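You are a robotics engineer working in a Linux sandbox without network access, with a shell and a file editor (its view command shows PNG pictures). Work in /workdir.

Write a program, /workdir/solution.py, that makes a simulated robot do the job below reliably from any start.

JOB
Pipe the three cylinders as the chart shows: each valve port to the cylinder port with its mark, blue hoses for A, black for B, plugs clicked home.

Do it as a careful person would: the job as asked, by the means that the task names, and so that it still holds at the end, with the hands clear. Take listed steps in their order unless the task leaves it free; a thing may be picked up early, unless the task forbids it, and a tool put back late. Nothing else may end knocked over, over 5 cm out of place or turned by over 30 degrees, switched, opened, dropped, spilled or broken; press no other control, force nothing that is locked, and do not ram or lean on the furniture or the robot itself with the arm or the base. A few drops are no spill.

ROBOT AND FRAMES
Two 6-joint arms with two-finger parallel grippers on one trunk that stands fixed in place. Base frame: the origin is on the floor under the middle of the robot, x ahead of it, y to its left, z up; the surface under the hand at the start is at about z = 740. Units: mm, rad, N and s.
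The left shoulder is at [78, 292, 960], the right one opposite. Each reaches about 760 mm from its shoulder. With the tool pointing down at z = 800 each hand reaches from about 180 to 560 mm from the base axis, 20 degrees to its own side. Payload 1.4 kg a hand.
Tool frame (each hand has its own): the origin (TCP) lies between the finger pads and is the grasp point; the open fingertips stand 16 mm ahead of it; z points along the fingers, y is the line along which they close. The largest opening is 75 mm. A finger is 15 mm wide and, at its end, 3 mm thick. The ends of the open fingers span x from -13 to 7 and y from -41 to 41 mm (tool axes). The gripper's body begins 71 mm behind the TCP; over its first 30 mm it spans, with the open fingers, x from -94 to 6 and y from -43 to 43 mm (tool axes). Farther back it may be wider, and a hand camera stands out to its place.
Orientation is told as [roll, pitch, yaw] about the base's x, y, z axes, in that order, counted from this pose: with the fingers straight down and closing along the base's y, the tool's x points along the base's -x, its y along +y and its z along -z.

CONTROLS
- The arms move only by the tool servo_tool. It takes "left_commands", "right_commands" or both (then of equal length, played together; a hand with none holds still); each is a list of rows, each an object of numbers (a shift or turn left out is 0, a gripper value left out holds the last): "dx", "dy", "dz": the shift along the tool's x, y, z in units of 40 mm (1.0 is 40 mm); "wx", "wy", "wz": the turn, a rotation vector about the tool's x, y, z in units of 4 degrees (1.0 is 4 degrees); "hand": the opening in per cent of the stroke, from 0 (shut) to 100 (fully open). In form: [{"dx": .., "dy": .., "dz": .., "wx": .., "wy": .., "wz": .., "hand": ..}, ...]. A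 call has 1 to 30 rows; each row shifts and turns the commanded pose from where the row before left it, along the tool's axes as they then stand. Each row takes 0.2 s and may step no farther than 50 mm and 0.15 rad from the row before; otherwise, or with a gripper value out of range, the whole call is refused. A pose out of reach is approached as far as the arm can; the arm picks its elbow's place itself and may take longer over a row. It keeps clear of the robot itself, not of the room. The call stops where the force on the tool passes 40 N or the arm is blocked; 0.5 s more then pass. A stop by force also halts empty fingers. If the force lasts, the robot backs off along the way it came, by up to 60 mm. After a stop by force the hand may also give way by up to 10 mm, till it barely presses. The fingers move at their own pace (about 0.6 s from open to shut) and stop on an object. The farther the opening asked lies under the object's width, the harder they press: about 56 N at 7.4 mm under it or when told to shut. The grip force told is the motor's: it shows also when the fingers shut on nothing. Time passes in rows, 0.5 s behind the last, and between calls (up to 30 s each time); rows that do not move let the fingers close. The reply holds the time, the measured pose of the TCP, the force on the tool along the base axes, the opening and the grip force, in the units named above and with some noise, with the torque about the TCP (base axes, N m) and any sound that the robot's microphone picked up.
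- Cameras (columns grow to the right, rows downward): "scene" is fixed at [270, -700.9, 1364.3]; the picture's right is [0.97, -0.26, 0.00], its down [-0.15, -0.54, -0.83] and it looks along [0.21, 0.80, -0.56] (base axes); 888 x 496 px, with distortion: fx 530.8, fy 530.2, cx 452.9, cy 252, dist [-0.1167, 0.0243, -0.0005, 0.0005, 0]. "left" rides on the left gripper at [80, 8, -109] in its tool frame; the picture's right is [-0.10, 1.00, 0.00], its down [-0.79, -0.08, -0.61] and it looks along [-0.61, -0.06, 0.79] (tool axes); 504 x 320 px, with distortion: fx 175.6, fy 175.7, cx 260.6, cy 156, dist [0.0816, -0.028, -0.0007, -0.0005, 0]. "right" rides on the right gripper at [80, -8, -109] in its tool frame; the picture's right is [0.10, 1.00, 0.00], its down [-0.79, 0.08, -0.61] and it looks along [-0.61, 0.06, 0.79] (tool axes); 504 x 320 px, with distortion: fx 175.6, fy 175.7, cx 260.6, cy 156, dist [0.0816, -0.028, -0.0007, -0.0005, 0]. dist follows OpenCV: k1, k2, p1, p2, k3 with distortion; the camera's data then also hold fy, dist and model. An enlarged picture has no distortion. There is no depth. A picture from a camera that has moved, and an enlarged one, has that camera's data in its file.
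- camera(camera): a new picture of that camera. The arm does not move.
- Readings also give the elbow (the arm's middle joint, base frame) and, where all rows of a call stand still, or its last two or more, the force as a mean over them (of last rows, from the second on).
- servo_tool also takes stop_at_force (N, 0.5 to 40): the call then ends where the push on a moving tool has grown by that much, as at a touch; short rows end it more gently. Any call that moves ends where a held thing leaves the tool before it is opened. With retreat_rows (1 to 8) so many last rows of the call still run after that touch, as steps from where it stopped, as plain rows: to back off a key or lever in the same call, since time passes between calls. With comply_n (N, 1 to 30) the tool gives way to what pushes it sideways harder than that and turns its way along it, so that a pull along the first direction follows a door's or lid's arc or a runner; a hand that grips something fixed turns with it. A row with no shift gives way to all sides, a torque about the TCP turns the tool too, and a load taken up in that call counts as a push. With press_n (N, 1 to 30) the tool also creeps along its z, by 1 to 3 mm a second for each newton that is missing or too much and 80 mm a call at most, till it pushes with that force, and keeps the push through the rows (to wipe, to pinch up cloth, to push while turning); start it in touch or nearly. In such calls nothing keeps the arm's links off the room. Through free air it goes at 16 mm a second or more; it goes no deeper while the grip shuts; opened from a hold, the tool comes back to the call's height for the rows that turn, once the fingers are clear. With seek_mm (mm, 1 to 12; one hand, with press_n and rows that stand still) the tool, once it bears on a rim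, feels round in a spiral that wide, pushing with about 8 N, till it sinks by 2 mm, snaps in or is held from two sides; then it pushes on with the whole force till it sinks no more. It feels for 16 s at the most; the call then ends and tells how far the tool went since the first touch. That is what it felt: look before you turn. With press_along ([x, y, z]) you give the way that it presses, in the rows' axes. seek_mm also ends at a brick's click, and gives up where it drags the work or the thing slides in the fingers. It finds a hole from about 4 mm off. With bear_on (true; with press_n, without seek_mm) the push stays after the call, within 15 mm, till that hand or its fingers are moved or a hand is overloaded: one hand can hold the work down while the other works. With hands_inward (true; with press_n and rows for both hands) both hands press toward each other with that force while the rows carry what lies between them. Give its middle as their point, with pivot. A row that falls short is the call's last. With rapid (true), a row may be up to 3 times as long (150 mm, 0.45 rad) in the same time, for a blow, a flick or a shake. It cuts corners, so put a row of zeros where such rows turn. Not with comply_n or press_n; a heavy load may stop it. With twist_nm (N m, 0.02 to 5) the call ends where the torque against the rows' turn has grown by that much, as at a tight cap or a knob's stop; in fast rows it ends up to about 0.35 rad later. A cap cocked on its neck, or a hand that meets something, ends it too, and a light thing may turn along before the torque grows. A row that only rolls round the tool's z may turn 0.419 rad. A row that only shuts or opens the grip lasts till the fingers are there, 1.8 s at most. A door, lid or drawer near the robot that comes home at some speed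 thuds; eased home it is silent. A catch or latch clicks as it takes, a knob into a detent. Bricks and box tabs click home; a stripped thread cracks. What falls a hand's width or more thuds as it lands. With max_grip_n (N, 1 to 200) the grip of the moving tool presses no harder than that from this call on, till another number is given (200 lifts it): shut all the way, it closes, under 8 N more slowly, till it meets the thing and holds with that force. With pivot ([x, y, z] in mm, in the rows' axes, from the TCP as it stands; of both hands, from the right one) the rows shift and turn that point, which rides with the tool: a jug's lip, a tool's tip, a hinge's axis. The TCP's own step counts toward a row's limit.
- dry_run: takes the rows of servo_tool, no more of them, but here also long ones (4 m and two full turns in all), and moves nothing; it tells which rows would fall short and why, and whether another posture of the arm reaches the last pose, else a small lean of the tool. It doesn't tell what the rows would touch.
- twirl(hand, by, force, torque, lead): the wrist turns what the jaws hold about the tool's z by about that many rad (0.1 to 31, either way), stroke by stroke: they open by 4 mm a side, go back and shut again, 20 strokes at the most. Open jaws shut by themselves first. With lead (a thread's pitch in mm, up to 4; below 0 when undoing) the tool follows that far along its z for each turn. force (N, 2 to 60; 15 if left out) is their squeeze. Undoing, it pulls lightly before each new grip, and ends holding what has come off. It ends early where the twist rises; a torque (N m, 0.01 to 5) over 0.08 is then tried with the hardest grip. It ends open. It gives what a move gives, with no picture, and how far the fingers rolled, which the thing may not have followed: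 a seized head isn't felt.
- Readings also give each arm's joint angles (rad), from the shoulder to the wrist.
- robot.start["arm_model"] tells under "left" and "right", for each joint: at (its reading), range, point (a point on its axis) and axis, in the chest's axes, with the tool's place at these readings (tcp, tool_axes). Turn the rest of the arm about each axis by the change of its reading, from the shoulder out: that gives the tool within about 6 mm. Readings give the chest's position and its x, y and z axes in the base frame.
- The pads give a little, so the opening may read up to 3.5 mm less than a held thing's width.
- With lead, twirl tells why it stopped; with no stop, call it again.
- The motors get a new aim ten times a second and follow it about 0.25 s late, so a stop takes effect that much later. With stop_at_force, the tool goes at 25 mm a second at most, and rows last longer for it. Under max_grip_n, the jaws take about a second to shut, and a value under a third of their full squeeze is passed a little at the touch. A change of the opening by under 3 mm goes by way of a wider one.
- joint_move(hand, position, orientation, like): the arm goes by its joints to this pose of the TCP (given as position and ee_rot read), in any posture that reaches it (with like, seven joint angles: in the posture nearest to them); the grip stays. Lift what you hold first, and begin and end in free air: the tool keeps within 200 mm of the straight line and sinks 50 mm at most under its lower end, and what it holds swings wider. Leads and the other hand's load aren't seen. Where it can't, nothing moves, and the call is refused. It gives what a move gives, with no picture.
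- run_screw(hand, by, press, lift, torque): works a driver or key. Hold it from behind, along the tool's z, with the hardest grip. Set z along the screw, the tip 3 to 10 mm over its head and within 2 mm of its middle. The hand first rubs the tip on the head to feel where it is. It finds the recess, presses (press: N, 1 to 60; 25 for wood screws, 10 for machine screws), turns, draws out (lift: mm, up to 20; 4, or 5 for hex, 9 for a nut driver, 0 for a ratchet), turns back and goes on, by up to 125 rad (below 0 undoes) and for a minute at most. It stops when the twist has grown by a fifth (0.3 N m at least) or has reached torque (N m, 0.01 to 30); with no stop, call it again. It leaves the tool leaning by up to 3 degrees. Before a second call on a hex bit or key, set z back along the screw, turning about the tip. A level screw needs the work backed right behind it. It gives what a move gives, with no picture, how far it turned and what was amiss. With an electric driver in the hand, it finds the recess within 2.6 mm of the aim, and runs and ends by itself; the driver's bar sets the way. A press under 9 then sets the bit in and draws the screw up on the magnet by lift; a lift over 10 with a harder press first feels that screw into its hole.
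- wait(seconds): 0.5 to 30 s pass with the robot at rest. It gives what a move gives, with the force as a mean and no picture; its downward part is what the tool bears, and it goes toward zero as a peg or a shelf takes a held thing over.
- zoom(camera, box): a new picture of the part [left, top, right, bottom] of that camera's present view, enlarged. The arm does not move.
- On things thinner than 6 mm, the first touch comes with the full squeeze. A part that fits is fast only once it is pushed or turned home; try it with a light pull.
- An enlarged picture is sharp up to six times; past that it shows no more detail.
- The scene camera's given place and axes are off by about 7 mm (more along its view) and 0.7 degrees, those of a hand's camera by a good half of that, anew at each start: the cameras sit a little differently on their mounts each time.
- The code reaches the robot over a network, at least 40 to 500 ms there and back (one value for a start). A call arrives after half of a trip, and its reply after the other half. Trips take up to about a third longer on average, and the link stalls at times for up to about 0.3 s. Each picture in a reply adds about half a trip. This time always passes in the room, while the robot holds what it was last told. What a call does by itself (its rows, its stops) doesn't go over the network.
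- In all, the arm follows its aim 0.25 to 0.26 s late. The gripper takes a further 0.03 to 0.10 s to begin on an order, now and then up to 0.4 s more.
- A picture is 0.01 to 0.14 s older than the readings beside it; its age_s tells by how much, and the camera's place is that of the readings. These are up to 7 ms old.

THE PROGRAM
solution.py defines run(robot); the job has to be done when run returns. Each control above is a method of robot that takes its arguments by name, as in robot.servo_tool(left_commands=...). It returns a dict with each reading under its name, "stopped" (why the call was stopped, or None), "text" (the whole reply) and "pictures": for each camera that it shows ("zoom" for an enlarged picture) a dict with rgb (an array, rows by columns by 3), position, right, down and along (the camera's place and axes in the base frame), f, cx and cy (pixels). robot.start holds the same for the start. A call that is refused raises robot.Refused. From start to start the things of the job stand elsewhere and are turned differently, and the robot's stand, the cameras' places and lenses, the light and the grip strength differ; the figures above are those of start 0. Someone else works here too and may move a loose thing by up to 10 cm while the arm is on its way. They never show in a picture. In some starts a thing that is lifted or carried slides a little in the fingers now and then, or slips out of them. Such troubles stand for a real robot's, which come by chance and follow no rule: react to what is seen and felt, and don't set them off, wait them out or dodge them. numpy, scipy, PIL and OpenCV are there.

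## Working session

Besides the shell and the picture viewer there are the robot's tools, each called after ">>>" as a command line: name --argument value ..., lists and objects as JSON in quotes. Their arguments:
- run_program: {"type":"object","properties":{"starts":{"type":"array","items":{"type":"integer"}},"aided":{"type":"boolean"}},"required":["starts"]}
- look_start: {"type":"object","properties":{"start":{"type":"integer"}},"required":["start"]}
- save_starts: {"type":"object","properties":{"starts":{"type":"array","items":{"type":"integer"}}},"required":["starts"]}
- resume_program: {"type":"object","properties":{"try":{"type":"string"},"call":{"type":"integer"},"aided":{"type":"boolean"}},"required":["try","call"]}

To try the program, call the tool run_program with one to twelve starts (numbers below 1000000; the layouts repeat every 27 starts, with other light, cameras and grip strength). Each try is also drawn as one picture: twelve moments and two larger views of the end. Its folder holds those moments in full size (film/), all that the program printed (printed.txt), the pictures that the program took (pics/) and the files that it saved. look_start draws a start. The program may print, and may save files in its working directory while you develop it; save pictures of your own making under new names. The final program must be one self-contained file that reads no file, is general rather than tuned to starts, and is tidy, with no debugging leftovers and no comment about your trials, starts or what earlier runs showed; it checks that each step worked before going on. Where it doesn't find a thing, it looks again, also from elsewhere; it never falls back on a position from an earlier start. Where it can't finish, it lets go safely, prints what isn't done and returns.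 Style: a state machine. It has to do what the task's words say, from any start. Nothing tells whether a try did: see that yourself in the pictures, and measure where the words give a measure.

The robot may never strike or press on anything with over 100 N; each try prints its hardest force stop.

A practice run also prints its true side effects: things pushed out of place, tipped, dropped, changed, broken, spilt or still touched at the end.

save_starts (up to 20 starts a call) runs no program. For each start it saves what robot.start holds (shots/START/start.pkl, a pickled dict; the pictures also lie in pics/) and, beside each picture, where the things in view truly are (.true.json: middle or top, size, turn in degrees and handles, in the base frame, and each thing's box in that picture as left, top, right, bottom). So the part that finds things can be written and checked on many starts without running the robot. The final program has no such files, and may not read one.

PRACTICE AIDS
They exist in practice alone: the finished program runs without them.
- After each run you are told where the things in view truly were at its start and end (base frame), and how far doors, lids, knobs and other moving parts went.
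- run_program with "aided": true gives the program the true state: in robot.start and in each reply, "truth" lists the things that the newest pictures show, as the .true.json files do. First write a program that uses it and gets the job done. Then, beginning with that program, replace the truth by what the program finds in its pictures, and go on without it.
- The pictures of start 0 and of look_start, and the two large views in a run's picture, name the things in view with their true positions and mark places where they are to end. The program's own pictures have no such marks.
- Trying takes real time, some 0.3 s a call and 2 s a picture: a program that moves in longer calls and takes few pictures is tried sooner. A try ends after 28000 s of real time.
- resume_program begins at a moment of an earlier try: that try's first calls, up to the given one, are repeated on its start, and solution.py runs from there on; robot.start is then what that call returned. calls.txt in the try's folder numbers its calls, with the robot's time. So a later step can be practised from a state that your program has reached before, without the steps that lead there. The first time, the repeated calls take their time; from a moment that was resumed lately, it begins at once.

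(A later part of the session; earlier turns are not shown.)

```bash
cd /workdir/dev; ls; ls src; wc -l src/*; cat build.py
```

```text
ba.py
ba2.py
ba3.py
base0.py
base1.py
build.py
dv.py
ed.py
exp1.py
exp2.py
exp3.py
exp4.py
fake.py
fm.py
fv.py
gs.py
held_data.py
hooks.py
hv.py
ins.py
kf.py
kf2.py
kf3.py
kin.py
ld.py
lg
lib.py
lib_old.py
lim.py
lv.py
mont.py
mv.py
one.py
pl.py
pre_ins.py
probe.py
pw.py
r1.py
r2.py
rv.py
sc.py
scene.py
sol037.py
sol039.py
src
src_bak1
src_bak2
src_bak3
src_bak4
src_bak5
src_bak6
src_bak7
src_bak8
src_bak9
st.py
sv.py
t1.py
t10.py
t11.py
t12.py
t13.py
t14.py
t15.py
t16.py
t17.py
t18.py
t19.py
t2.py
t20.py
t21.py
t22.py
t23.py
t24.py
t25.py
t26.py
t27.py
t28.py
t29.py
t3.py
t30.py
t31.py
t32.py
t33.py
t34.py
t35.py
t36.py
t37.py
t38.py
t39.py
t4.py
t40.py
t41.py
t42.py
t43.py
t44.py
t45.py
t46.py
t47.py
t48.py
t49.py
t5.py
t50.py
t51.py
t52.py
t53.py
t54.py
t55.py
t56.py
t57.py
t58.py
t59.py
t6.py
t60.py
t61.py
t62.py
t63.py
t64.py
t65.py
t66.py
t67.py
t68.py
t69.py
t7.py
t70.py
t71.py
t8.py
t9.py
a_geom.py
b_arm.py
c_see.py
d_rig.py
e_table.py
e_zplug.py
f_plan.py
g_job.py
    96 src/a_geom.py
   244 src/b_arm.py
   205 src/c_see.py
   155 src/d_rig.py
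   318 src/e_table.py
   130 src/e_zplug.py
   404 src/f_plan.py
   454 src/g_job.py
  2006 total
import sys,glob
src=''.join(open(f).read() for f in sorted(glob.glob('/workdir/dev/src/*.py')))
open('/workdir/dev/lib.py','w').write(src)
if len(sys.argv)>1:
    extra=''.join(open('/workdir/dev/'+f+'.py').read() for f in sys.argv[1:] if f!='final')
    open('/workdir/solution.py','w').write(src+extra)
```

```bash
cd /workdir/dev; cat src/g_job.py
```

```text
# ---------------------------------------------------------------- the job

STEM = STEM_TIP - HEX_END
STAND_OFF = 18.0
FOREMOST_HOLD = 1.0
SURE_PLUG = 0.8
MAX_PROTRUSION = 1.7
MAX_TROUBLES = 14
MAX_MOVES = 30
SURVEY_TILES = {STROKE: ((0, 0, 176, 112), (164, 0, 340, 112), (328, 0, 504, 112), (172, 84, 348, 196)),
                0: ((60, 84, 250, 205), (270, 84, 460, 205))}
SURVEY_PLACES = ((-225, 20, 275), (-205, 200, 245), (-205, -200, 245), (-170, 90, 200), (-170, -90, 200))
CALIBRATION_VIEWS = (((-90, 280, 150), 0, 30, (0, 272, 50)), ((-130, 300, 160), 55, 25, (0, 344, 50)),
                     ((-150, 80, 170), -65, 30, (0, 0, 60)), ((-60, 50, 130), 0, 30, (0, 50, 60)))
MAX_TRIES = 7


def name(port):
    return ' '.join(port)


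class Piping:
    """A state machine: each state does one step, checks it and returns the next state."""

    def __init__(self, robot):
        self.robot, self.random = robot, np.random.default_rng(0)
        self.arms = [Arm(robot, side) for side in ('right', 'left')]
        self.arm = self.arms[1]
        self.plugged, self.unseated, self.reseated = set(), set(), []
        self.plugs, self.familiar, self.hoses, self.misses, self.tables = [], [], [], [], []
        self.planner, self.move, self.overview, self.held, self.home, self.tries = None, None, None, None, None, 0
        self.offset, self.fumbles, self.troubles = np.zeros(3), 0, 0

    def run(self):
        state = self.calibrate
        while state is not None:
            try:
                state = state()
            except (Trouble, self.robot.Refused) as trouble:
                print(f'{state.__name__}: {trouble}')
                self.troubles += 1
                state = self.recover if self.troubles < MAX_TROUBLES + 5 else None
            if state in (self.calibrate, self.survey) and (self.troubles >= MAX_TROUBLES or len(self.misses) >= MAX_MOVES):
                state = None
        self.finish()

    # ---- moves

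    def anchored(self, pose):
        """The pose, drawn in as far as a held plug's hose needs if its other end is plugged."""
        if self.held is None or other_port(self.move.port) not in self.plugged:
            return pose
        way = carried(pose @ self.held, -X * BOOT_END) - carried(home_pose(other_port(self.move.port)), -X * BOOT_END)
        return shifted(pose, -unit(way) * max(np.linalg.norm(way) - HOSE_REACH, 0))

    def travel(self, goal, opening=None):
        """Takes the working arm to the goal, by way of higher places if the straight way is not clear."""
        arm, room = self.arm, Room(self.plugged)
        arm.take_up_aim()
        arm.correction = np.eye(4)
        start, width = arm.pose(), max(arm.opening, opening or 0)
        margin = min(15, room.clearance(arm, start, width), room.clearance(arm, goal, width)) - 2
        first, last = (self.anchored(frame((min(pose[0, 3], -120), pose[1, 3], max(pose[2, 3], 150)), pose[:3, :3]))
                       for pose in (start, goal))
        drawn_in = shifted(start, [-25, 40 * arm.sign, 60])
        for detour in ([], [last], [first], [first, last], [shifted(start, 50 * Z), shifted(goal, 50 * Z)], [drawn_in]):
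            if all(arm.solve(pose, margin=0.05) is not None for pose in detour):
                passed = [arm.pose(joints) for joints in arm.path([*detour, goal], 15)]
                if all(room.clearance(arm, pose, width) > margin
                       and pose[2, 3] > min(start[2, 3], goal[2, 3]) - 15 for pose in passed):
                    return self.go(*detour, goal, opening=opening)
        raise Trouble(f'the {arm.side} arm has no clear way')

    def go(self, *poses, **manner):
        if not self.arm.move(*poses, **manner):
            self.arm.tugged |= self.arm.towing and self.arm.opening > 2 and bool(self.plugged)
            raise Trouble(f'the {self.arm.side} arm did not get there: {self.arm.hindrance}')

    def steer(self, goal, point, tolerance, step):
        """Moves until a point of the tool is on the line along which it has to go on."""
        for _ in range(5):
            self.go(goal, step=step)
            miss = carried(self.arm.pose(), point) - carried(goal, point)
            if np.linalg.norm(miss * ([0.3, 1, 1] if self.held is not None else [1, 1, 0.3])) < tolerance:
                break

    def close_on(self, grasp, depth=2):
        """From above the thing: goes down until the fingertips touch the table, and shuts them."""
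        arm = self.arm
        self.steer(grasp.pose(22), np.zeros(3), 1.2, step=20)
        arm.move(grasp.pose(-depth), step=9, learn=False)
        arm.push(grasp.pose(grasp.rise(16) - grasp.rise(grasp.opening()) - depth), -Z, [2] * 4, opening=0)

    def let_go(self, retreat):
        self.arm.ease()
        self.arm.set_fingers(26)
        self.held, self.arm.towing, self.fumbles = None, False, 0
        self.arm.move(retreat, step=18, learn=False)

    def check_grip(self):
        if self.arm.opening < 12:
            raise Trouble('the plug slipped from the fingers')

    def park(self):
        arm = self.arm
        self.travel(inverse(arm.rig()) @ frame((240, arm.sign * 420, 990), tool_axes(0, 0.25)), STROKE)

    def switch_to(self, arm):
        """Parks the working arm and goes on with this one, whose aim a stop of the other may have reset."""
        if arm is not self.arm:
            self.park()
            self.arm, arm.aim_known = arm, False

    def look_at_rig(self, pose, point):
        self.travel(pose, STROKE)
        pictures = [Picture(self.arm), close_up(self.arm, point, 3)]
        return locate(self.arm, pictures, rig_edges(self.plugged), self.random)

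    def examine(self, plug, rounds):
        """The plug as a close-up shows it; None if there is none, or only one that is home in its port."""
        plug, eye = examine(self.arm, plug, self.random, rounds), self.arm.camera()[:3, 3]
        if plug is not None and abs(plug.heading) < 0.3:
            sight = unit(plug.pose()[:3, 3] - eye)
            if any(np.linalg.norm(np.cross(sight, home_pose(port)[:3, 3] - eye)) < 10 for port in self.plugged):
                return None
        return plug

    # ---- states

    def calibrate(self):
        """Each arm finds its own fingers, then the rig, and looks at it from several sides."""
        for arm, other in (self.arms, self.arms[::-1]):
            if len(arm.calibration.views) >= 3:
                continue
            self.switch_to(arm)
            if not arm.calibration.views:
                find_fingers(arm, Picture(arm), self.random)
                if other.calibration.views:
                    arm.calibration.expect(slice(0, 4), other.calibration.values[:4], [10, 10, 6, 0.02])
            mirror = np.array([1, arm.sign, 1])
            poses = [frame(mirror * place, tool_axes(0, 0.4)) for place in (
                (-110, 90, 230), (-150, 60, 220), (-120, 200, 220), (-130, -40, 230), (-70, 130, 230))]
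            if not any(arm.solve(pose) is not None and self.look_at_rig(pose, [0, pose[1, 3], 60]) for pose in poses):
                raise Trouble('the rig is not in sight')
            for place, heading, tilt, point in CALIBRATION_VIEWS:
                pose = frame(mirror * place, tool_axes(np.radians(heading * arm.sign), np.radians(tilt)))
                if arm.solve(pose) is not None:
                    self.look_at_rig(pose, mirror * point)
            if len(arm.calibration.views) < 3:
                raise Trouble('the rig was made out in too few views')
        return self.survey

    def survey(self):
        """Maps the table, from another place each time, until there is a move to make."""
        if len(self.plugged) == len(PORTS) or any(arm.tugged for arm in self.arms):
            return self.inspect
        if len(self.tables) == len(SURVEY_PLACES):
            raise Trouble('no plug can be taken')
        place = np.array(SURVEY_PLACES[len(self.tables)]) * [1, self.arm.sign, 1]
        for arm, tilt in ((arm, tilt) for arm in sorted(self.arms, key=lambda arm: arm is not self.arm)
                          for tilt in (0.12, 0.2, 0.3)):
            pose = frame(place, tool_axes(0.1 * arm.sign, tilt))
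            if arm.solve(pose) is not None and (abs(place[1]) < 50 or arm.sign * place[1] > 0):
                break
        else:
            raise Trouble('no arm reaches the place to look from')
        self.switch_to(arm)
        self.travel(pose, STROKE)
        pictures = [Picture(arm)] + [Picture(arm, box) for box in SURVEY_TILES[STROKE]]
        locate(arm, pictures, rig_edges(self.plugged), self.random)
        arm.set_fingers(0)
        pictures += [Picture(arm, box) for box in SURVEY_TILES[0]]
        if not self.tables:
            self.familiar, self.plugs = self.plugs, []
        self.tables.append(
            TableMap([(picture, arm.camera(picture.joints)) for picture in pictures[::-1]], (-330, -560), (20, 560)))
        return self.count

    def unseen(self, colour):
        """How many loose plugs of this colour have not been found."""
        return (sum(colour_of(port) == colour for port in PORTS if port not in self.plugged)
                - sum(plug.colour == colour for plug in self.plugs))

    def count(self):
        """Finds the loose plugs on the newest map; takes a closer look at what only may be one."""
        arm, table, looks = self.arm, self.tables[-1], 0
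        fitted = [Plug(colour_of(port), table.spot(home_pose(port)[:3, 3]), 0) for port in self.plugged]
        for plug in sorted(table.plugs('blue', self.random) + table.plugs('black', self.random),
                           key=lambda plug: -plug.score):
            likely = plug.score > (0.63 if plug.place[0] > -35 else 0.4)
            if likely and self.unseen(plug.colour) > 0 and looks < 10 and stands_apart(plug, self.plugs + fitted):
                known = next((old for old in self.familiar if likeness(old, plug) > 0.98), None)
                if known is not None:
                    plug = replace(plug, height=known.height, dip=known.dip)
                elif plug.score < SURE_PLUG:
                    looks += 1
                    view, spine = View(arm), carried(inverse(arm.camera()) @ plug.pose(), np.outer((-22, 0, 27), X))
                    if not view.shows(view.pixels(spine), 0).all():
                        arm.set_fingers(STROKE * (arm.opening < STROKE / 2))
                    plug = self.examine(plug, rounds=1)
                if plug is not None and stands_apart(plug, self.plugs):
                    self.plugs.append(plug)
        return self.plan

    def plan(self):
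        """Works out which ends belong together and chooses the next move."""
        hoses, loops = [], find_loops(self.tables[0], self.plugged)
        for colour in COLOURS.values():
            ends = [plug for plug in self.plugs if plug.colour == colour] + [
                port for port in self.plugged if colour_of(port) == colour and other_port(port) not in self.plugged]
            hoses += find_hoses(self.tables, colour, ends, self.unseen(colour), self.hoses, loops)
        self.planner = Planner(self.arms, self.plugged, self.tables[0], self.plugs, hoses, loops, self.misses)
        self.move = self.planner.choose(may_drag=len(self.tables) > 1)
        if self.move is None:
            return self.survey
        self.hoses, self.tables = remembered(hoses, self.hoses), []
        self.misses.append(self.move.grasp)
        self.switch_to(self.move.grasp.arm)
        self.travel(self.move.grasp.pose(HOVER), self.move.grasp.opening())
        self.overview = Picture(self.arm)
        locate(self.arm, [self.overview], rig_edges(self.plugged), self.random, least=130)
        return self.pick if self.move.port else self.drag

    def drag(self):
        """Takes a hose, and lifts it until its plug comes to lie where it can be taken."""
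        arm, piece = self.arm, self.move.grasp.plug
        table = TableMap([(self.overview, arm.camera(self.overview.joints))], (-330, -560), (20, 560))
        grasp = replace(self.move.grasp, plug=table.centred(piece))
        if not grasp.fits(self.planner.room):
            grasp = self.planner.grasp(grasp.plug, arm, not grasp.forward(), ANY_TILT)
            if grasp is None:
                raise Trouble('there is no room to take the hose')
            self.go(grasp.pose(HOVER), opening=grasp.opening())
        self.close_on(grasp, depth=4)
        if arm.opening > 6.5:
            raise Trouble(f'the fingers shut to {arm.opening:.0f} mm, not on one hose')
        top, down = map(self.move.grasp.carrying, (self.move.landing, self.move.spot))
        arm.towing = True
        arm.move(grasp.pose(45), top, learn=False)
        arm.move(down, learn=False)
        self.let_go(shifted(down, HOVER * Z))
        return self.survey

    def pick(self):
        """Looks at the plug from close by, takes it and lifts it."""
        arm, grasp = self.arm, self.move.grasp
        plug = self.examine(grasp.plug, rounds=4)
        if plug is None:
            raise Trouble('the plug is not where it was seen')
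        grasp = replace(grasp, plug=plug)
        if not grasp.fits(self.planner.room):
            grasp = self.planner.grasp(plug, arm, not grasp.forward(), (grasp.tilt,))
        if grasp is None:
            raise Trouble('there is no room to take the plug')
        if (grasp.swing, grasp.lean) != (self.move.grasp.swing, self.move.grasp.lean):
            arm.move(grasp.pose(HOVER), opening=grasp.opening())
        self.close_on(grasp)
        if not 13 < arm.opening < 18.2:
            raise Trouble(f'the fingers shut to {arm.opening:.0f} mm, not on the plug alone')
        self.held, arm.towing = grasp.held(), True
        self.go(self.anchored(grasp.pose(HOVER)))
        self.check_grip()
        return self.lay_down if self.move.spot else self.hoist if self.move.landing else self.align

    def hoist(self):
        """Lifts the plug until its hose hangs free of all that lay over it, then lays the hose back on top.
        The far plug comes down slowly, so that the table stops its swing near the middle."""
        arm, landing = self.arm, self.move.landing
        rise, arc = hoisting(self.move.grasp, landing)
        self.hoses = [hose for hose in self.hoses if self.move.grasp.plug not in hose.ends]
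        self.go(*rise, learn=False)
        arm.towing = False
        self.go(arc[0], step=2.2, learn=False)
        self.go(*arc[1:], step=16, learn=False)
        self.check_grip()
        self.hoses.append(Hose((self.move.grasp.plug, landing), None, NO_LINK))
        arm.towing = True
        return self.align

    def lay_down(self):
        """Lays the held plug on the chosen spot, to be taken anew."""
        spot = self.move.grasp.at(self.move.spot)
        self.travel(self.anchored(spot.pose(50)))
        self.arm.move(spot.pose(2), step=18, learn=False)
        self.let_go(shifted(self.arm.pose(), HOVER * Z))
        self.relink(self.move.spot)
        return self.survey

    def relink(self, end):
        """Notes where the plug that was taken is now."""
        for hose in self.hoses:
            hose.ends = tuple(end if old is self.move.grasp.plug else old for old in hose.ends)

    def sight(self, learn=True):
        """Sees how the held plug sits in the fingers, and where the hand is before the rig."""
        arm = self.arm
        self.check_grip()
        close = close_up(arm, carried(arm.pose() @ self.held, 5 * X), 5.5)
        hidden, close.hidden = close.hidden, np.zeros_like(close.hidden)
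        for doubt in (spread([4.5, 0.8, 3], [3, 8, 2]), spread([6, 1, 4], [3, 15, 3])):
            held, agreement = fit_plug(close, arm.true_mount(), self.move.grasp.plug.colour, self.held, doubt, self.random)
            if agreement > PLUG_AGREEMENT:
                break
        else:
            raise Trouble('the plug is not made out in the fingers')
        self.held, close.hidden = unrolled(held, self.held), hidden
        pictures = [Picture(arm), close_up(arm, PORTS[self.move.port], 2.2), close]
        for picture in pictures:
            picture.hide(carried(inverse(arm.true_mount()) @ self.held, grid((-45, 16), (-10, 10), (-10, 10))))
        return locate(arm, pictures, rig_edges(self.plugged), self.random, learn)

    def aim(self):
        """Chooses how the held plug is to lie in its port."""
        self.home = insertion(self.arm, self.move.port, self.held, Room(self.plugged))
        if self.home is None or inverse(self.held)[0, 3] > FOREMOST_HOLD:
            raise Trouble(f'the plug sits too badly in the fingers for {name(self.move.port)}')

    def tool_at(self, depth):
        """The tool's pose with the stem so deep in the port."""
        return self.home @ frame(X * (depth - STEM)) @ inverse(self.held)

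    def tip(self):
        """Where the stem's tip is, from the mouth of the port."""
        return carried(self.arm.pose() @ self.held, X * STEM_TIP) - PORTS[self.move.port]

    def align(self):
        """Brings the plug before its port, and sees exactly how both lie."""
        self.aim()
        self.travel(self.anchored(shifted(self.tool_at(-STAND_OFF), [-35, 0, 35])))
        for gap in (STAND_OFF, STAND_OFF + 20):
            self.steer(self.tool_at(-gap), np.zeros(3), 5, step=15)
            if self.sight():
                self.aim()
                self.tries, self.offset = 0, 0.6 * Z
                return self.enter
        raise Trouble('the rig is not made out from before the port')

    def enter(self):
        """Slides the stem into the bore, and looks whether it is in. If it has met the rim instead,
        the next aim allows for how far off it was."""
        arm, correction = self.arm, self.arm.correction
        arm.sounds = ''
        self.steer(shifted(self.tool_at(-4), self.offset), carried(self.held, X * STEM_TIP), 0.8, step=7)
        arm.move(shifted(self.tool_at(9), self.offset), step=3.5, learn=False)
        arm.push(shifted(self.tool_at(11), self.offset), X, (2, 4, 5, 5))
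        seen, tip = self.sight(learn=False), self.tip()
        arm.correction = correction
        if 'snap' in arm.sounds or seen and tip[0] > 4 and np.linalg.norm(tip[1:]) < 2.5:
            return self.press
        miss = seen * tip + self.random.normal(0, 0.3 * self.tries, 3)
        self.offset = np.clip(self.offset - 0.55 * miss, -9, 9) * [0, 1, 1]
        return self.back_out

    def back_out(self):
        self.arm.move(shifted(self.arm.pose(), -X * (max(self.tip()[0], 0) + 14)), step=7, learn=False)
        self.arm.take_up_aim()
        self.tries += 1
        if self.tries >= MAX_TRIES:
            raise Trouble(f'the plug does not go into {name(self.move.port)}')
        self.aim()
        return self.enter

    def press(self):
        """Pushes the plug, harder each time, until it is heard to snap home."""
        arm = self.arm
        for force in (24, 28):
            arm.thrust(shifted(self.tool_at(STEM + 2), self.offset / 2), force)
            if 'snap' in arm.sounds:
                return self.release
        self.tries += 2
        return self.back_out

    def release(self):
        self.plugged.add(self.move.port)
        self.relink(self.move.port)
        self.let_go(shifted(self.arm.pose(), [-12, 0, 60]))
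        return self.confirm

    def confirm(self):
        """Sees that the plug has stayed in its port."""
        if np.isinf(protrusion(self.arm, self.move.port, self.random)):
            self.plugged.remove(self.move.port)
            raise Trouble(f'the plug has come out of {name(self.move.port)}')
        self.misses, self.troubles = [], 0
        return self.survey

    def inspect(self):
        """Looks at every port once more, in case a later move has drawn a plug out."""
        for arm in sorted(self.arms, key=lambda arm: arm is not self.arm):
            self.switch_to(arm)
            for across in arm.sign * np.array([70, 270]):
                pose = frame((-110, across, 215), tool_axes(0, TILT))
                if arm.solve(pose) is not None and self.look_at_rig(pose, [0, across, 60]):
                    for port in sorted(port for port in self.plugged if abs(PORTS[port][1] - across) < 80):
                        gap = protrusion(arm, port, self.random)
                        self.unseated.discard(port)
                        if np.isinf(gap):
                            self.plugged.remove(port)
                            return self.survey
                        if gap > MAX_PROTRUSION:
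                            self.unseated.add(port)
                        if gap > MAX_PROTRUSION and self.reseated.count(port) < 3:
                            self.move = Move(Grasp(arm, Plug(colour_of(port), PORTS[port][:2] - [HEX_END + gap, 0], 0)), port)
                            return self.reseat
        for arm in self.arms:
            arm.tugged = False
        return None if len(self.plugged) == len(PORTS) else self.survey

    def reseat(self):
        """Takes a plug that has been drawn partly out of its port, and pushes it home again."""
        arm, grasp = self.arm, self.move.grasp
        self.reseated.append(self.move.port)
        pose = shifted(grasp.pose(), Z * (PORTS[self.move.port][2] - PLUG_HEIGHT))
        self.travel(shifted(pose, [-10, 0, 45]), 26)
        locate(arm, [Picture(arm), close_up(arm, PORTS[self.move.port], 2.2)], rig_edges(self.plugged), self.random)
        self.steer(shifted(pose, 25 * Z), np.zeros(3), 1.2, step=10)
        self.steer(pose, np.zeros(3), 1.2, step=7)
        arm.set_fingers(0)
        if 13 < arm.opening < 18.2:
            arm.thrust(shifted(pose, X * (PORTS[self.move.port][0] - HEX_END + 2 - grasp.plug.place[0])), 24)
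        self.let_go(shifted(arm.pose(), [-12, 0, 60]))
        return self.survey

    def recover(self):
        """Frees the hand, a held plug being laid on the table first, and starts over from a fresh look."""
        arm, pose = self.arm, self.arm.pose()
        self.tables, self.plugs, self.fumbles = [], [], self.fumbles + 1
        if self.held is not None and arm.opening > 12 and self.fumbles < 4:
            grasp, plug = self.move.grasp, pose @ self.held
            move = self.planner.handover(grasp.plug, self.move.port, [grasp]) if self.fumbles == 1 else None
            below = Plug(grasp.plug.colour, np.clip(plug[:2, 3], *OPEN_TABLE), np.arctan2(plug[1, 0], plug[0, 0]))
            self.move.spot = below if self.fumbles > 1 else grasp.plug if move is None else move.spot
            if pose[0, 3] > -70 and pose[2, 3] > 40:
                arm.move(shifted(pose, -30 * X), step=10, learn=False)
            return self.lay_down
        if pose[2, 3] < HOVER or arm.towing:
            up = pose[:3, :3] @ [-np.sin(TILT), 0, -np.cos(TILT)]
            retreats = [shifted(pose, HOVER * up + aside) for aside in (0, [-15, 30 * arm.sign, 0], [-40, 70 * arm.sign, 0])]
            self.let_go(next((retreat for retreat in retreats if arm.solve(retreat, margin=0.05) is not None), pose))
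        self.fumbles = 0
        return self.calibrate

    def finish(self):
        """Takes both hands clear and tells what is left."""
        try:
            self.park()
        except (Trouble, self.robot.Refused) as trouble:
            print(f'finish: {trouble}')
        left = [name(port) for port in PORTS if port not in self.plugged - self.unseated]
        print('Not done: no plug is home in ' + ', '.join(left) if left else 'All six hoses are piped.')


def run(robot):
    Piping(robot).run()
```

```bash
cd /workdir/dev; cat src/f_plan.py
```

```text
# ---------------------------------------------------------------- room to move, grasps and plans

TILT = np.radians(30)
ANY_TILT = (TILT, 0.1, -0.3)
FINGERTIP_DROP = 17.2
FINGERTIP_REACH = 16.0
HOVER = 90.0
HOSE_REACH = 385.0
HANGING = 520.0
TOWING = 110.0
TOWING_ARC = ((0, 425), (260, 425), (420, 320), (520, 170))
HANDOVER = 10.0
AWKWARD = 22.0
CYLINDER_FIRST = 20.0
UPPER_VALVES = (('valve', '2A'), ('valve', '2B'))
OPEN_TABLE = np.array([(-200, -480), (-85, 480)])
RIG_BOXES = [((0, -439, 0), (104, 439, 11)), ((0, -115, 0), (60, 115, 76)), ((20, -115, 0), (60, 115, 96)),
             ((0, 186, 0), (34, 440, 76)), ((0, -440, 0), (34, -186, 76)), ((50, -130, 0), (84, 130, 154))]
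GRASP_ANGLES = [(0, 0), (12, 0), (24, 0), (0, 12), (12, 12), (-12, 12), (0, 22), (12, 22), (-12, 22), (24, 12)]


@lru_cache
def gripper_points(opening):
    """Points on the fingers, the body and the camera, in the tool's frame."""
    depths = np.linspace(-13, 71, 11)
    fronts = np.interp(depths, (-16, 4, 20, 33, 41, 46), (-2, -18, -33, -52, -74, -93))
    widths = opening / 2 + np.interp(depths, (-14, 14, 30, 50, 70), (2, 7, 12, 20, 25))
    fingers = [grid(np.linspace(front, 7, 6), (-width, width), [-depth])
               for depth, front, width in zip(depths, fronts, widths)]
    return np.vstack([*fingers, grid(np.linspace(-94, 6, 8), np.linspace(-43, 43, 6), (-71, -101)),
                      grid(np.linspace(60, 105, 4), np.linspace(-30, 30, 5), (-100, -135))])


class Room:
    """What the gripper has to keep clear of: the rig, the plugs in it and the robot's own foot."""

    def __init__(self, plugged):
        sticking_out = [(mouth - [BOOT_END + HEX_END if port in plugged else 0, 9, 9], mouth + [FITTING, 9, 9])
                        for port, mouth in PORTS.items()]
        self.low, self.high = np.array(RIG_BOXES + sticking_out, float).transpose(1, 0, 2)

    def clearance(self, arm, pose, opening):
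        points = carried(pose, gripper_points(round(opening)))
        outside = np.maximum(np.maximum(self.low - points[:, None], points[:, None] - self.high), 0)
        return np.sqrt((outside ** 2).sum(-1).min())

    @staticmethod
    def clear_of_foot(arm, pose):
        points = carried(arm.rig() @ pose, [(0, 0, -110), (80, 0, -109), (-94, 0, -85)])
        ahead = points[:, 0] + np.minimum(np.abs(points[:, 1]), 300) / 15 > (241, 203, 190)
        off_shoulder = np.linalg.norm((points - arm.chain.points[0])[:, :2], axis=1) > 132
        return np.all(ahead & off_shoulder | (points[:, 2] > 895))

    def admits(self, arm, poses, opening, margin=3.5):
        """Whether the gripper has room in all these poses, and the arm reaches the first and the last."""
        return (all(self.clear_of_foot(arm, pose) and self.clearance(arm, pose, opening) > margin for pose in poses)
                and all(arm.solve(pose) is not None for pose in (poses[0], poses[-1])))


@dataclass(eq=False)
class Grasp:
    """A way to take a plug from the table: the tool swung off the plug's heading and leant sideways."""
    arm: Arm
    plug: Plug
    swing: float = 0.0
    lean: float = 0.0
    cost: float = 0.0
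    tilt: float = TILT

    def opening(self):
        return 27 + 24 * abs(np.sin(self.swing)) - 8 * abs(self.lean)

    def rise(self, opening):
        """How far the TCP stands over the plug's axis when the lower fingertip touches the table."""
        return FINGERTIP_DROP + ((opening / 2 + 2) * abs(np.sin(self.lean)) - PLUG_HEIGHT) / np.cos(self.lean)

    def behind(self):
        """How far the TCP stands behind the fingertips, seen from above."""
        return FINGERTIP_REACH * np.sin(self.tilt)

    def dip(self):
        """As much of the plug's dip as the tool follows."""
        return np.clip(self.plug.dip * np.cos(self.swing), -0.24, 0.16)

    def pose(self, height=0.0):
        axes = rotation(Z * (self.plug.heading + self.swing)) @ rotation(X * self.lean)
        dipped, behind = axes @ rotation(Y * self.dip()), self.behind() - 6 * abs(self.lean)
        place = self.plug.pose()[:3, 3] + dipped @ [-behind, 0, self.rise(self.opening())] + height * axes[:, 2]
        return frame(place, dipped @ tool_axes(0, self.tilt))

    def held(self):
        """The plug's pose in the tool's frame, once the fingers have lined it up."""
        plug = level_frame((self.behind(), 0, -self.rise(16)), 0 if self.forward() else np.pi)
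        return frame(axes=tool_axes(0, self.tilt).T @ rotation(-Y * self.dip())) @ plug @ frame(axes=rotation(Y * self.plug.dip))

    def forward(self):
        return np.cos(self.swing) > 0

    def at(self, spot):
        """The same hold on the plug, lying on that spot."""
        return Grasp(self.arm, spot, 0 if self.forward() else np.pi, tilt=self.tilt)

    def carrying(self, piece):
        """The tool's pose with the piece of hose in this place, tilted as suits the room before the rig."""
        return replace(self, plug=piece, tilt=min(self.tilt + 0.6, TILT)).pose()

    def fits(self, room):
        return room.admits(self.arm, [self.pose(height) for height in (0, 20, 40, 65, HOVER)], self.opening())


def insertion(arm, port, held, room):
    """The plug's pose at home in the port, rolled as the arm needs it; None if the arm can't get there."""
    for roll in np.radians([0, -12, 12, -24, 24]):
        home = home_pose(port) @ frame(axes=rotation(X * roll))
        if room.admits(arm, [shifted(home, -X * gap) @ inverse(held) for gap in (-2, 20, 45)], 26, margin=1.0):
            return home
    return None


def open_ports(plugged):
    """The ports that may come next. A begun hose is finished first; the hoses of the upper
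    cylinder come last and begin at the valve, as they hang in front of it."""
    left = [port for port in PORTS if port not in plugged]
    begun = [port for port in left if other_port(port) in plugged]
    return begun or [port for port in left if port[1][0] != '2'] or [port for port in left if port[0] == 'valve']


def landing_spots(port):
    """Where the far plug of a hose that begins at this port may lie: towards its other port, so that
    the hose need not cross itself."""
    side = np.sign(PORTS[other_port(port)][1] - PORTS[port][1])
    return [Plug(colour_of(port), np.array([x, PORTS[port][1] + side * span]), side * np.pi / 2)
            for x, span in ((-105, 365), (-125, 330), (-130, 365), (-90, 330), (-150, 365))]


def stretch(arm, place):
    """What it costs that the arm has to reach over to the other side."""
    return max(-arm.sign * (place[1] + arm.calibration.values[1]), 0) / 60


def doubling(plug, landing):
    """What it costs that the plug does not lie at the end of its hose which points to the landing."""
    return 4 * (1 - np.cos(plug.heading - landing.heading))


def hoisted(grasp, point, direction):
    """The tool's pose that holds the plug at this point, its stem as near to the direction as the arm can; or None."""
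    way = point - carried(inverse(grasp.arm.rig()), grasp.arm.chain.points[0])
    options = []
    for swing, pitch in np.radians(grid(np.arange(-60, 61, 15), np.arange(10, 91, 15))):
        axes = rotation(Z * (np.arctan2(way[1], way[0]) + swing)) @ rotation(-Y * pitch)
        options.append((np.linalg.norm(axes[:, 0] - unit(direction)) + 0.3 * abs(swing), axes))
    poses = (frame(point, axes) @ inverse(grasp.held()) for _, axes in sorted(options, key=lambda option: option[0])[:20])
    return next((pose for pose in poses if grasp.arm.solve(pose) is not None), None)


def hoisting(grasp, landing):
    """The tool's poses that draw a hose out until it hangs free beyond the landing, and those that set its far
    plug down and tow it there, the hose taut, since slack would push the plug away. None if one is out of reach."""
    start, top = np.r_[grasp.plug.place, 0], np.r_[landing.point(TOWING), 0]
    way = np.r_[landing.point(-1) - landing.place, 0]
    if np.cos(grasp.plug.heading - landing.heading) > 0.3:
        first = (start + top) / 2 - 40 * way + 190 * Z, 0.5 * Z - way
    else:
        first = np.clip(start, (-170, -480, 0), (-70, 480, 0)) + HANGING * Z, Z
    stops = [first, (top + HANGING * Z, Z)] + [(top + s * way + z * Z, s * way + z * Z) for s, z in TOWING_ARC]
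    poses = list(takewhile(lambda pose: pose is not None, (hoisted(grasp, *stop) for stop in stops)))
    return (poses[:2], poses[2:]) if len(poses) == len(stops) else None


@lru_cache(4096)
def shelter(plug, port):
    """What it would cost to take the plug from under the loop that the hose of this port is going to make."""
    first, last = (carried(home_pose(end), -X * BOOT_END)[:2] for end in (port, other_port(port)))
    depth = np.sqrt(2 * (HOSE_LENGTH / np.pi) ** 2 - (last - first)[1] ** 2 / 4) + 5
    angles = np.linspace(0, np.pi, 60)[:, None]
    loop = (first + last) / 2 + np.cos(angles) * (last - first) / 2 - np.sin(angles) * depth * X[:2]
    room = np.linalg.norm(loop - plug.place, axis=1).min() - np.interp(plug.place[0], (-150, -60), (15, 55))
    return np.interp(room, (-5, 20), (AWKWARD, 0))


@dataclass
class Move:
    """What to take, and the port to put it into or else the spot to lay it down on. The first plug
    of a hose has a landing for the other one. With no port, it is the hose itself that is taken,
    and it goes to its spot by way of the landing, high up."""
    grasp: Grasp
    port: tuple
    spot: Plug = None
    landing: Plug = None
    cost: float = 0.0


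class Planner:
    """Chooses the next move from one look at the table."""

    def __init__(self, arms, plugged, table, plugs, hoses, loops, misses):
        self.arms, self.plugged, self.table, self.plugs, self.misses = arms, plugged, table, plugs, misses
        self.room, self.hoses = Room(plugged), hoses
        self.courses = {hose: table.draped(hose) for hose in hoses + loops}
        self.hose_layer = np.maximum(table.layers['blue'], table.layers['black'])
        for method in (self.crowd, self.grasp, self.takers, self.handiness, self.landings, self.prospect):
            setattr(self, method.__name__, lru_cache(None)(method))

    def crowd(self, gone):
        """A map of how much lies about each spot, once the hose of that plug is gone."""
        layer = np.maximum(self.hose_layer, (1 - self.table.layers['table']) ** 4)
        for hose in self.hoses:
            if gone is not None and gone in hose.ends:
                plugs = [np.array([end.point(-BOOT_END), end.point(STEM_TIP)]) for end in filter(None, hose.ends)]
                self.table.paint(layer, [hose.route, *plugs], 0, 20)
        return cv2.GaussianBlur(layer, (0, 0), 18)

    def crowding(self, place, gone=None):
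        """What it costs to leave a plug here, among other things or away from the open table."""
        astray = np.linalg.norm(place - np.clip(place, *OPEN_TABLE))
        return 70 * self.table.sample(self.crowd(gone), place[None])[0] + astray / 5

    def clutter(self, plug):
        """What it costs that other plugs or hoses lie where the fingers come down, or would be pinched too."""
        axes = rotation(Z * plug.heading)[:2, :2]
        places = plug.place + patch(np.arange(-10, 9, 3), (-16, -14, -12, 12, 14, 16)) @ axes.T
        taken, gap = self.table.sample(self.hose_layer, places, outside=1.0), np.inf
        for other in self.plugs:
            if np.linalg.norm(other.place - plug.place) > 5:
                taken = np.maximum(taken, other.distances(places) < 8)
        for hose, (course, rise) in self.courses.items():
            if not hose.holds(plug):
                along, across = ((course - plug.place) @ axes).T
                gap = min(gap, np.hypot(np.maximum(np.abs(along + 3 + rise / 5) - plug.SPAN, 0), across).min())
        return 8 * np.sort(taken)[-4:].mean() + np.interp(gap, (3, 9, 15), (2 * AWKWARD, AWKWARD + 4, 0))

    def grasp(self, plug, arm, backward=False, tilts=(TILT,)):
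        """The arm's best way to take the plug, or None. Only the first tilt suits the ports."""
        base = self.clutter(plug) + stretch(arm, plug.place)
        options = [Grasp(arm, plug, side * swing + np.pi * backward, side * lean,
                         base + 6 * abs(swing) + 18 * lean + 4 * (TILT - tilt), tilt)
                   for tilt in tilts[:1 if plug.place[0] > -130 else None]
                   for swing, lean in np.radians(GRASP_ANGLES[:None if tilt == TILT else 4]) for side in (1, -1)]
        for option in options:
            option.cost += sum(3 + 4 * (miss.arm is arm and (miss.swing, miss.lean) == (option.swing, option.lean))
                               for miss in self.misses if np.linalg.norm(miss.plug.place - plug.place) < 15)
        return next((o for o in sorted(options, key=lambda option: option.cost) if o.fits(self.room)), None)

    def takers(self, port):
        """The arms that can put a plug into the port and, if it is a hose's first, lay the hose out before that."""
        middle = Plug(colour_of(port), np.array([-130, PORTS[port][1]]), 0)
        return [arm for arm in self.arms if insertion(arm, port, Grasp(arm, middle).held(), self.room) is not None and (
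            other_port(port) in self.plugged or any(hoisting(Grasp(arm, middle), spot) for spot in landing_spots(port)[:2]))]

    def handiness(self, port, rank):
        """In how many ways a plug on one of this port's landing spots could be taken to the other port."""
        spot, far_port = landing_spots(port)[rank], other_port(port)
        grasps = (Grasp(arm, replace(spot, heading=spot.heading + turn)) for arm in self.arms for turn in (-0.2, 0.2))
        return sum(grasp.fits(self.room) and insertion(grasp.arm, far_port, grasp.held(), self.room) is not None
                   for grasp in grasps)

    def landings(self, plug, port):
        """Spots for the far plug of a hose that begins with this plug at this port, with their costs; the best first."""
        options = []
        for rank, spot in enumerate(landing_spots(port)):
            alike = sum(likeness(spot, other) for other in self.plugs if other is not plug)
            crowding = np.mean([self.crowding(spot.point(along), plug) for along in (0, -30, -60)])
            options.append((crowding + 4 * max(2 - self.handiness(port, rank), 0) + 5 * alike + rank ** 2 / 4, spot))
        return sorted(options, key=lambda option: option[0])

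    def onward(self, spot, port):
        """Roughly what it costs to take a plug from this spot to the port."""
        first = other_port(port) not in self.plugged
        reach = min((stretch(arm, spot.place) for arm in self.takers(port)), default=0)
        return reach + first * doubling(spot, landing_spots(port)[0])

    def spots(self, plug, port, later):
        """Clear spots, the best first: those from which an arm could take the plug straight to the port,
        or, if it is to be taken later, those that no loop is going to cover."""
        anchor = home_pose(other_port(port))[:2, 3] if other_port(port) in self.plugged else None
        options = []
        for place in grid((-110.0, -135, -160, -185), np.arange(-360, 361, 30)):
            spots = [Plug(plug.colour, place, heading) for heading in np.radians([0, -35, 35, -70, 70, -100, 100])]
            detour, backing = np.linalg.norm(place - plug.place), (plug.place - place) @ (plug.point(1) - plug.place)
            if (detour > 30 and (anchor is None or np.linalg.norm(place - anchor) < HOSE_REACH)
                    and not (later and any(shelter(spots[0], end) for end in PORTS if end[1] != port[1]))):
                cost = self.crowding(place) + (detour + later * max(backing, 0)) / 80 + abs(place[1] - PORTS[port][1]) / 200
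                options += [(cost + abs(spot.heading) / 2 + abs(wrapped(spot.heading - plug.heading))
                             + self.onward(spot, port) / 4, spot) for spot in spots]
        return (spot for _, spot in sorted(options, key=lambda option: option[0])[:250]
                if later or any(Grasp(arm, spot).fits(self.room) for arm in self.takers(port)))

    def handover(self, plug, port, grasps=None, later=False):
        """A move that lays the plug down where an arm can take it on to the port, or None."""
        grasps = grasps or [self.grasp(plug, arm, backward, ANY_TILT) for backward in (False, True) for arm in self.arms]
        grasps = sorted(filter(None, grasps), key=lambda grasp: grasp.cost + 5 * (not grasp.forward()))
        for spot in self.spots(plug, port, later) if grasps else ():
            for grasp in grasps:
                if grasp.at(spot).fits(self.room):
                    return Move(grasp, port, spot, cost=HANDOVER + grasp.cost + self.onward(spot, port))
        return None

    def precaution(self, move):
        """A move that lays a plug aside if, once this move's loop is made, its hose would have none free; or None."""
        moves = []
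        for hose in self.hoses:
            plugs = list(filter(None, hose.ends))
            if hose.is_loose() and not hose.holds(move.grasp.plug) and all(
                    any(shelter(plug, port) > AWKWARD / 2 for port in (*self.plugged, move.port)) for plug in plugs):
                last = next(port for port in UPPER_VALVES if colour_of(port) == plugs[0].colour)
                moves += [self.handover(plug, last, later=True) for plug in plugs]
        return min((move for move in moves if move and move.grasp.cost < AWKWARD), key=lambda move: move.cost, default=None)

    def direct(self, plug, port):
        """The best move that takes the plug straight to the port, or None."""
        for grasp in sorted(filter(None, (self.grasp(plug, arm) for arm in self.takers(port))), key=lambda g: g.cost):
            if other_port(port) in self.plugged:
                return Move(grasp, port, cost=grasp.cost)
            for cost, spot in self.landings(plug, port):
                if hoisting(grasp, spot) is not None:
                    cost += grasp.cost + doubling(plug, spot) - self.landings(plug, port)[0][0]
                    return Move(grasp, port, landing=spot, cost=cost)
        return None

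    def prospect(self, hoses, plugged):
        """The least that the loops are going to hinder in taking these loose hoses, in the best order."""
        costs = []
        for port in [port for port in open_ports(plugged) if port[0] == 'valve']:
            for hose in [hose for hose in hoses if hose.ends[0].colour == colour_of(port)]:
                first = min(max((shelter(plug, end) for end in plugged), default=0) + doubling(plug, landing_spots(port)[0])
                            for plug in filter(None, hose.ends))
                costs.append(first + self.prospect(hoses - {hose}, plugged | {port, other_port(port)}))
        return min(costs, default=0)

    def outlook(self, hose, port):
        """What it costs, beyond the move itself, to begin this hose at this port: for the loose hoses that lie
        on top of it, and for those that its loop is going to cover."""
        own, burden = self.table.sample(colour_of(port), hose.route), 0
        others = [other for other in self.hoses if not other.holds(hose.ends[0])]
        for other in others:
            crossing = np.linalg.norm(hose.route[:, None] - other.route, axis=2).min(1) < 3.5
            burden += (own[crossing] < 0.35).any()
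        plugged = frozenset(end for begun in (*self.plugged, port) for end in (begun, other_port(begun)))
        later = self.prospect(frozenset(other for other in others if other.is_loose()), plugged)
        return (self.landings(hose.ends[0], port)[0][0] + 14 * burden + later - hose.route[:, 0].mean() / 40
                + CYLINDER_FIRST * (port[0] == 'cylinder'))

    def lifts(self, piece, tail, end, anchor, leash):
        """Ways to lift a piece of hose and set it down pointing away from the anchor, each with its cost: the
        tail beyond the piece is to bring its plug from that end to a clear place, the piece staying on its leash."""
        high = min(tail + 15, anchor[2] + 0.9 * leash)
        low = min(0.6 * tail + 10, high)
        for place in grid((-50, -80, -120, -160), anchor[1] + np.arange(-400, 401, 25)):
            span, way = np.linalg.norm(place - anchor[:2]), unit(place - anchor[:2])
            rest, heading = place + 0.85 * tail * way, np.arctan2(way[1], way[0])
            turn = abs(wrapped(heading - piece.heading))
            if (0.6 * leash < np.hypot(span, low - anchor[2]) < leash and turn < 2 and rest[0] > self.table.front + 40
                    and np.linalg.norm(rest - end) > 50):
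                top = anchor[:2] + way * min(span, np.sqrt(leash ** 2 - (high - anchor[2]) ** 2))
                cost = self.crowding(rest) + np.linalg.norm(place - piece.place) / 60 + turn + (tail / 70) ** 2
                yield cost, piece, Piece(piece.colour, top, heading, height=high), Piece(piece.colour, place, heading, height=low)

    def drag(self, hose):
        """A move that takes the hose itself and lifts its far end out into the open, or None."""
        (near, far), route, options, best = hose.ends, hose.route, [], None
        if hose.is_loose():
            colour, anchor, slack = near.colour, np.r_[route[0], 0], 100
        else:
            colour, anchor, slack = colour_of(near), carried(home_pose(near), -X * BOOT_END), -50
        for k in range(24, len(route) - 3):
            way, length = route[k + 2] - route[k - 2], k * TRACE_STEP
            piece = Piece(colour, route[k], np.arctan2(way[1], way[0]))
            if (route[k, 0] > self.table.front + 15 and self.table.sample(colour, route[k - 2:k + 3]).mean() > 0.15
                    and self.clutter(piece) < AWKWARD / 2 and all(plug.distances(route[k:k + 1]) > 20 for plug in self.plugs)):
                tail, end = max(HOSE_LENGTH - length, 15) + BOOT_END, route[-1] if far is None else far.place
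                options += sorted(self.lifts(piece, tail, end, anchor, length + slack), key=lambda option: option[0])[:8]
        for cost, piece, top, down in sorted(options, key=lambda option: option[0]):
            for grasp in (self.grasp(piece, arm, backward, ANY_TILT) for arm in self.arms for backward in (False, True)
                          if best is None or cost + self.clutter(piece) < best.cost):
                if grasp and (best is None or cost + grasp.cost < best.cost) and self.room.admits(
                        grasp.arm, [grasp.carrying(spot) for spot in (top, down)], 26):
                    best = Move(grasp, None, down, top, cost + grasp.cost)
        return best

    def choose(self, may_drag):
        """The cheapest move, or None if there is none."""
        hoses, ports = self.hoses + [hose.reversed() for hose in self.hoses], open_ports(self.plugged)
        begun = [hose for hose in hoses if hose.ends[0] in [other_port(port) for port in ports]]
        loose = [(hose, port) for hose in hoses if hose.is_loose() and hose.ends[0] is not None for port in ports
                 if hose.ends[0].colour == colour_of(port) and other_port(port) not in self.plugged and self.takers(port)]
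        wishes = [(0, hose.ends[1], other_port(hose.ends[0])) for hose in begun if hose.ends[1] is not None]
        wishes += [(self.outlook(hose, port), hose.ends[0], port) for hose, port in loose]
        best = Move(None, None, cost=np.inf)
        for manner, least in ((self.direct, 0), (self.handover, HANDOVER)):
            for cost, plug, port in sorted(wishes, key=lambda wish: wish[0]):
                move = manner(plug, port) if cost + least + self.clutter(plug) < best.cost else None
                if move is not None:
                    move.cost += cost + 2 * AWKWARD * (move.grasp.cost > AWKWARD)
                    best = min(best, move, key=lambda move: move.cost)
        bearable = AWKWARD * (1.8 if begun and not self.misses else 1)
        if may_drag if best.grasp is None else best.grasp.cost > bearable:
            drags = filter(None, map(self.drag, begun or {hose for hose, _ in loose}))
            best = min(drags, key=lambda move: move.cost, default=best)
        if best.port and best.landing and len(self.misses) < 4:
            return self.precaution(best) or best
        return best if best.grasp else None
```

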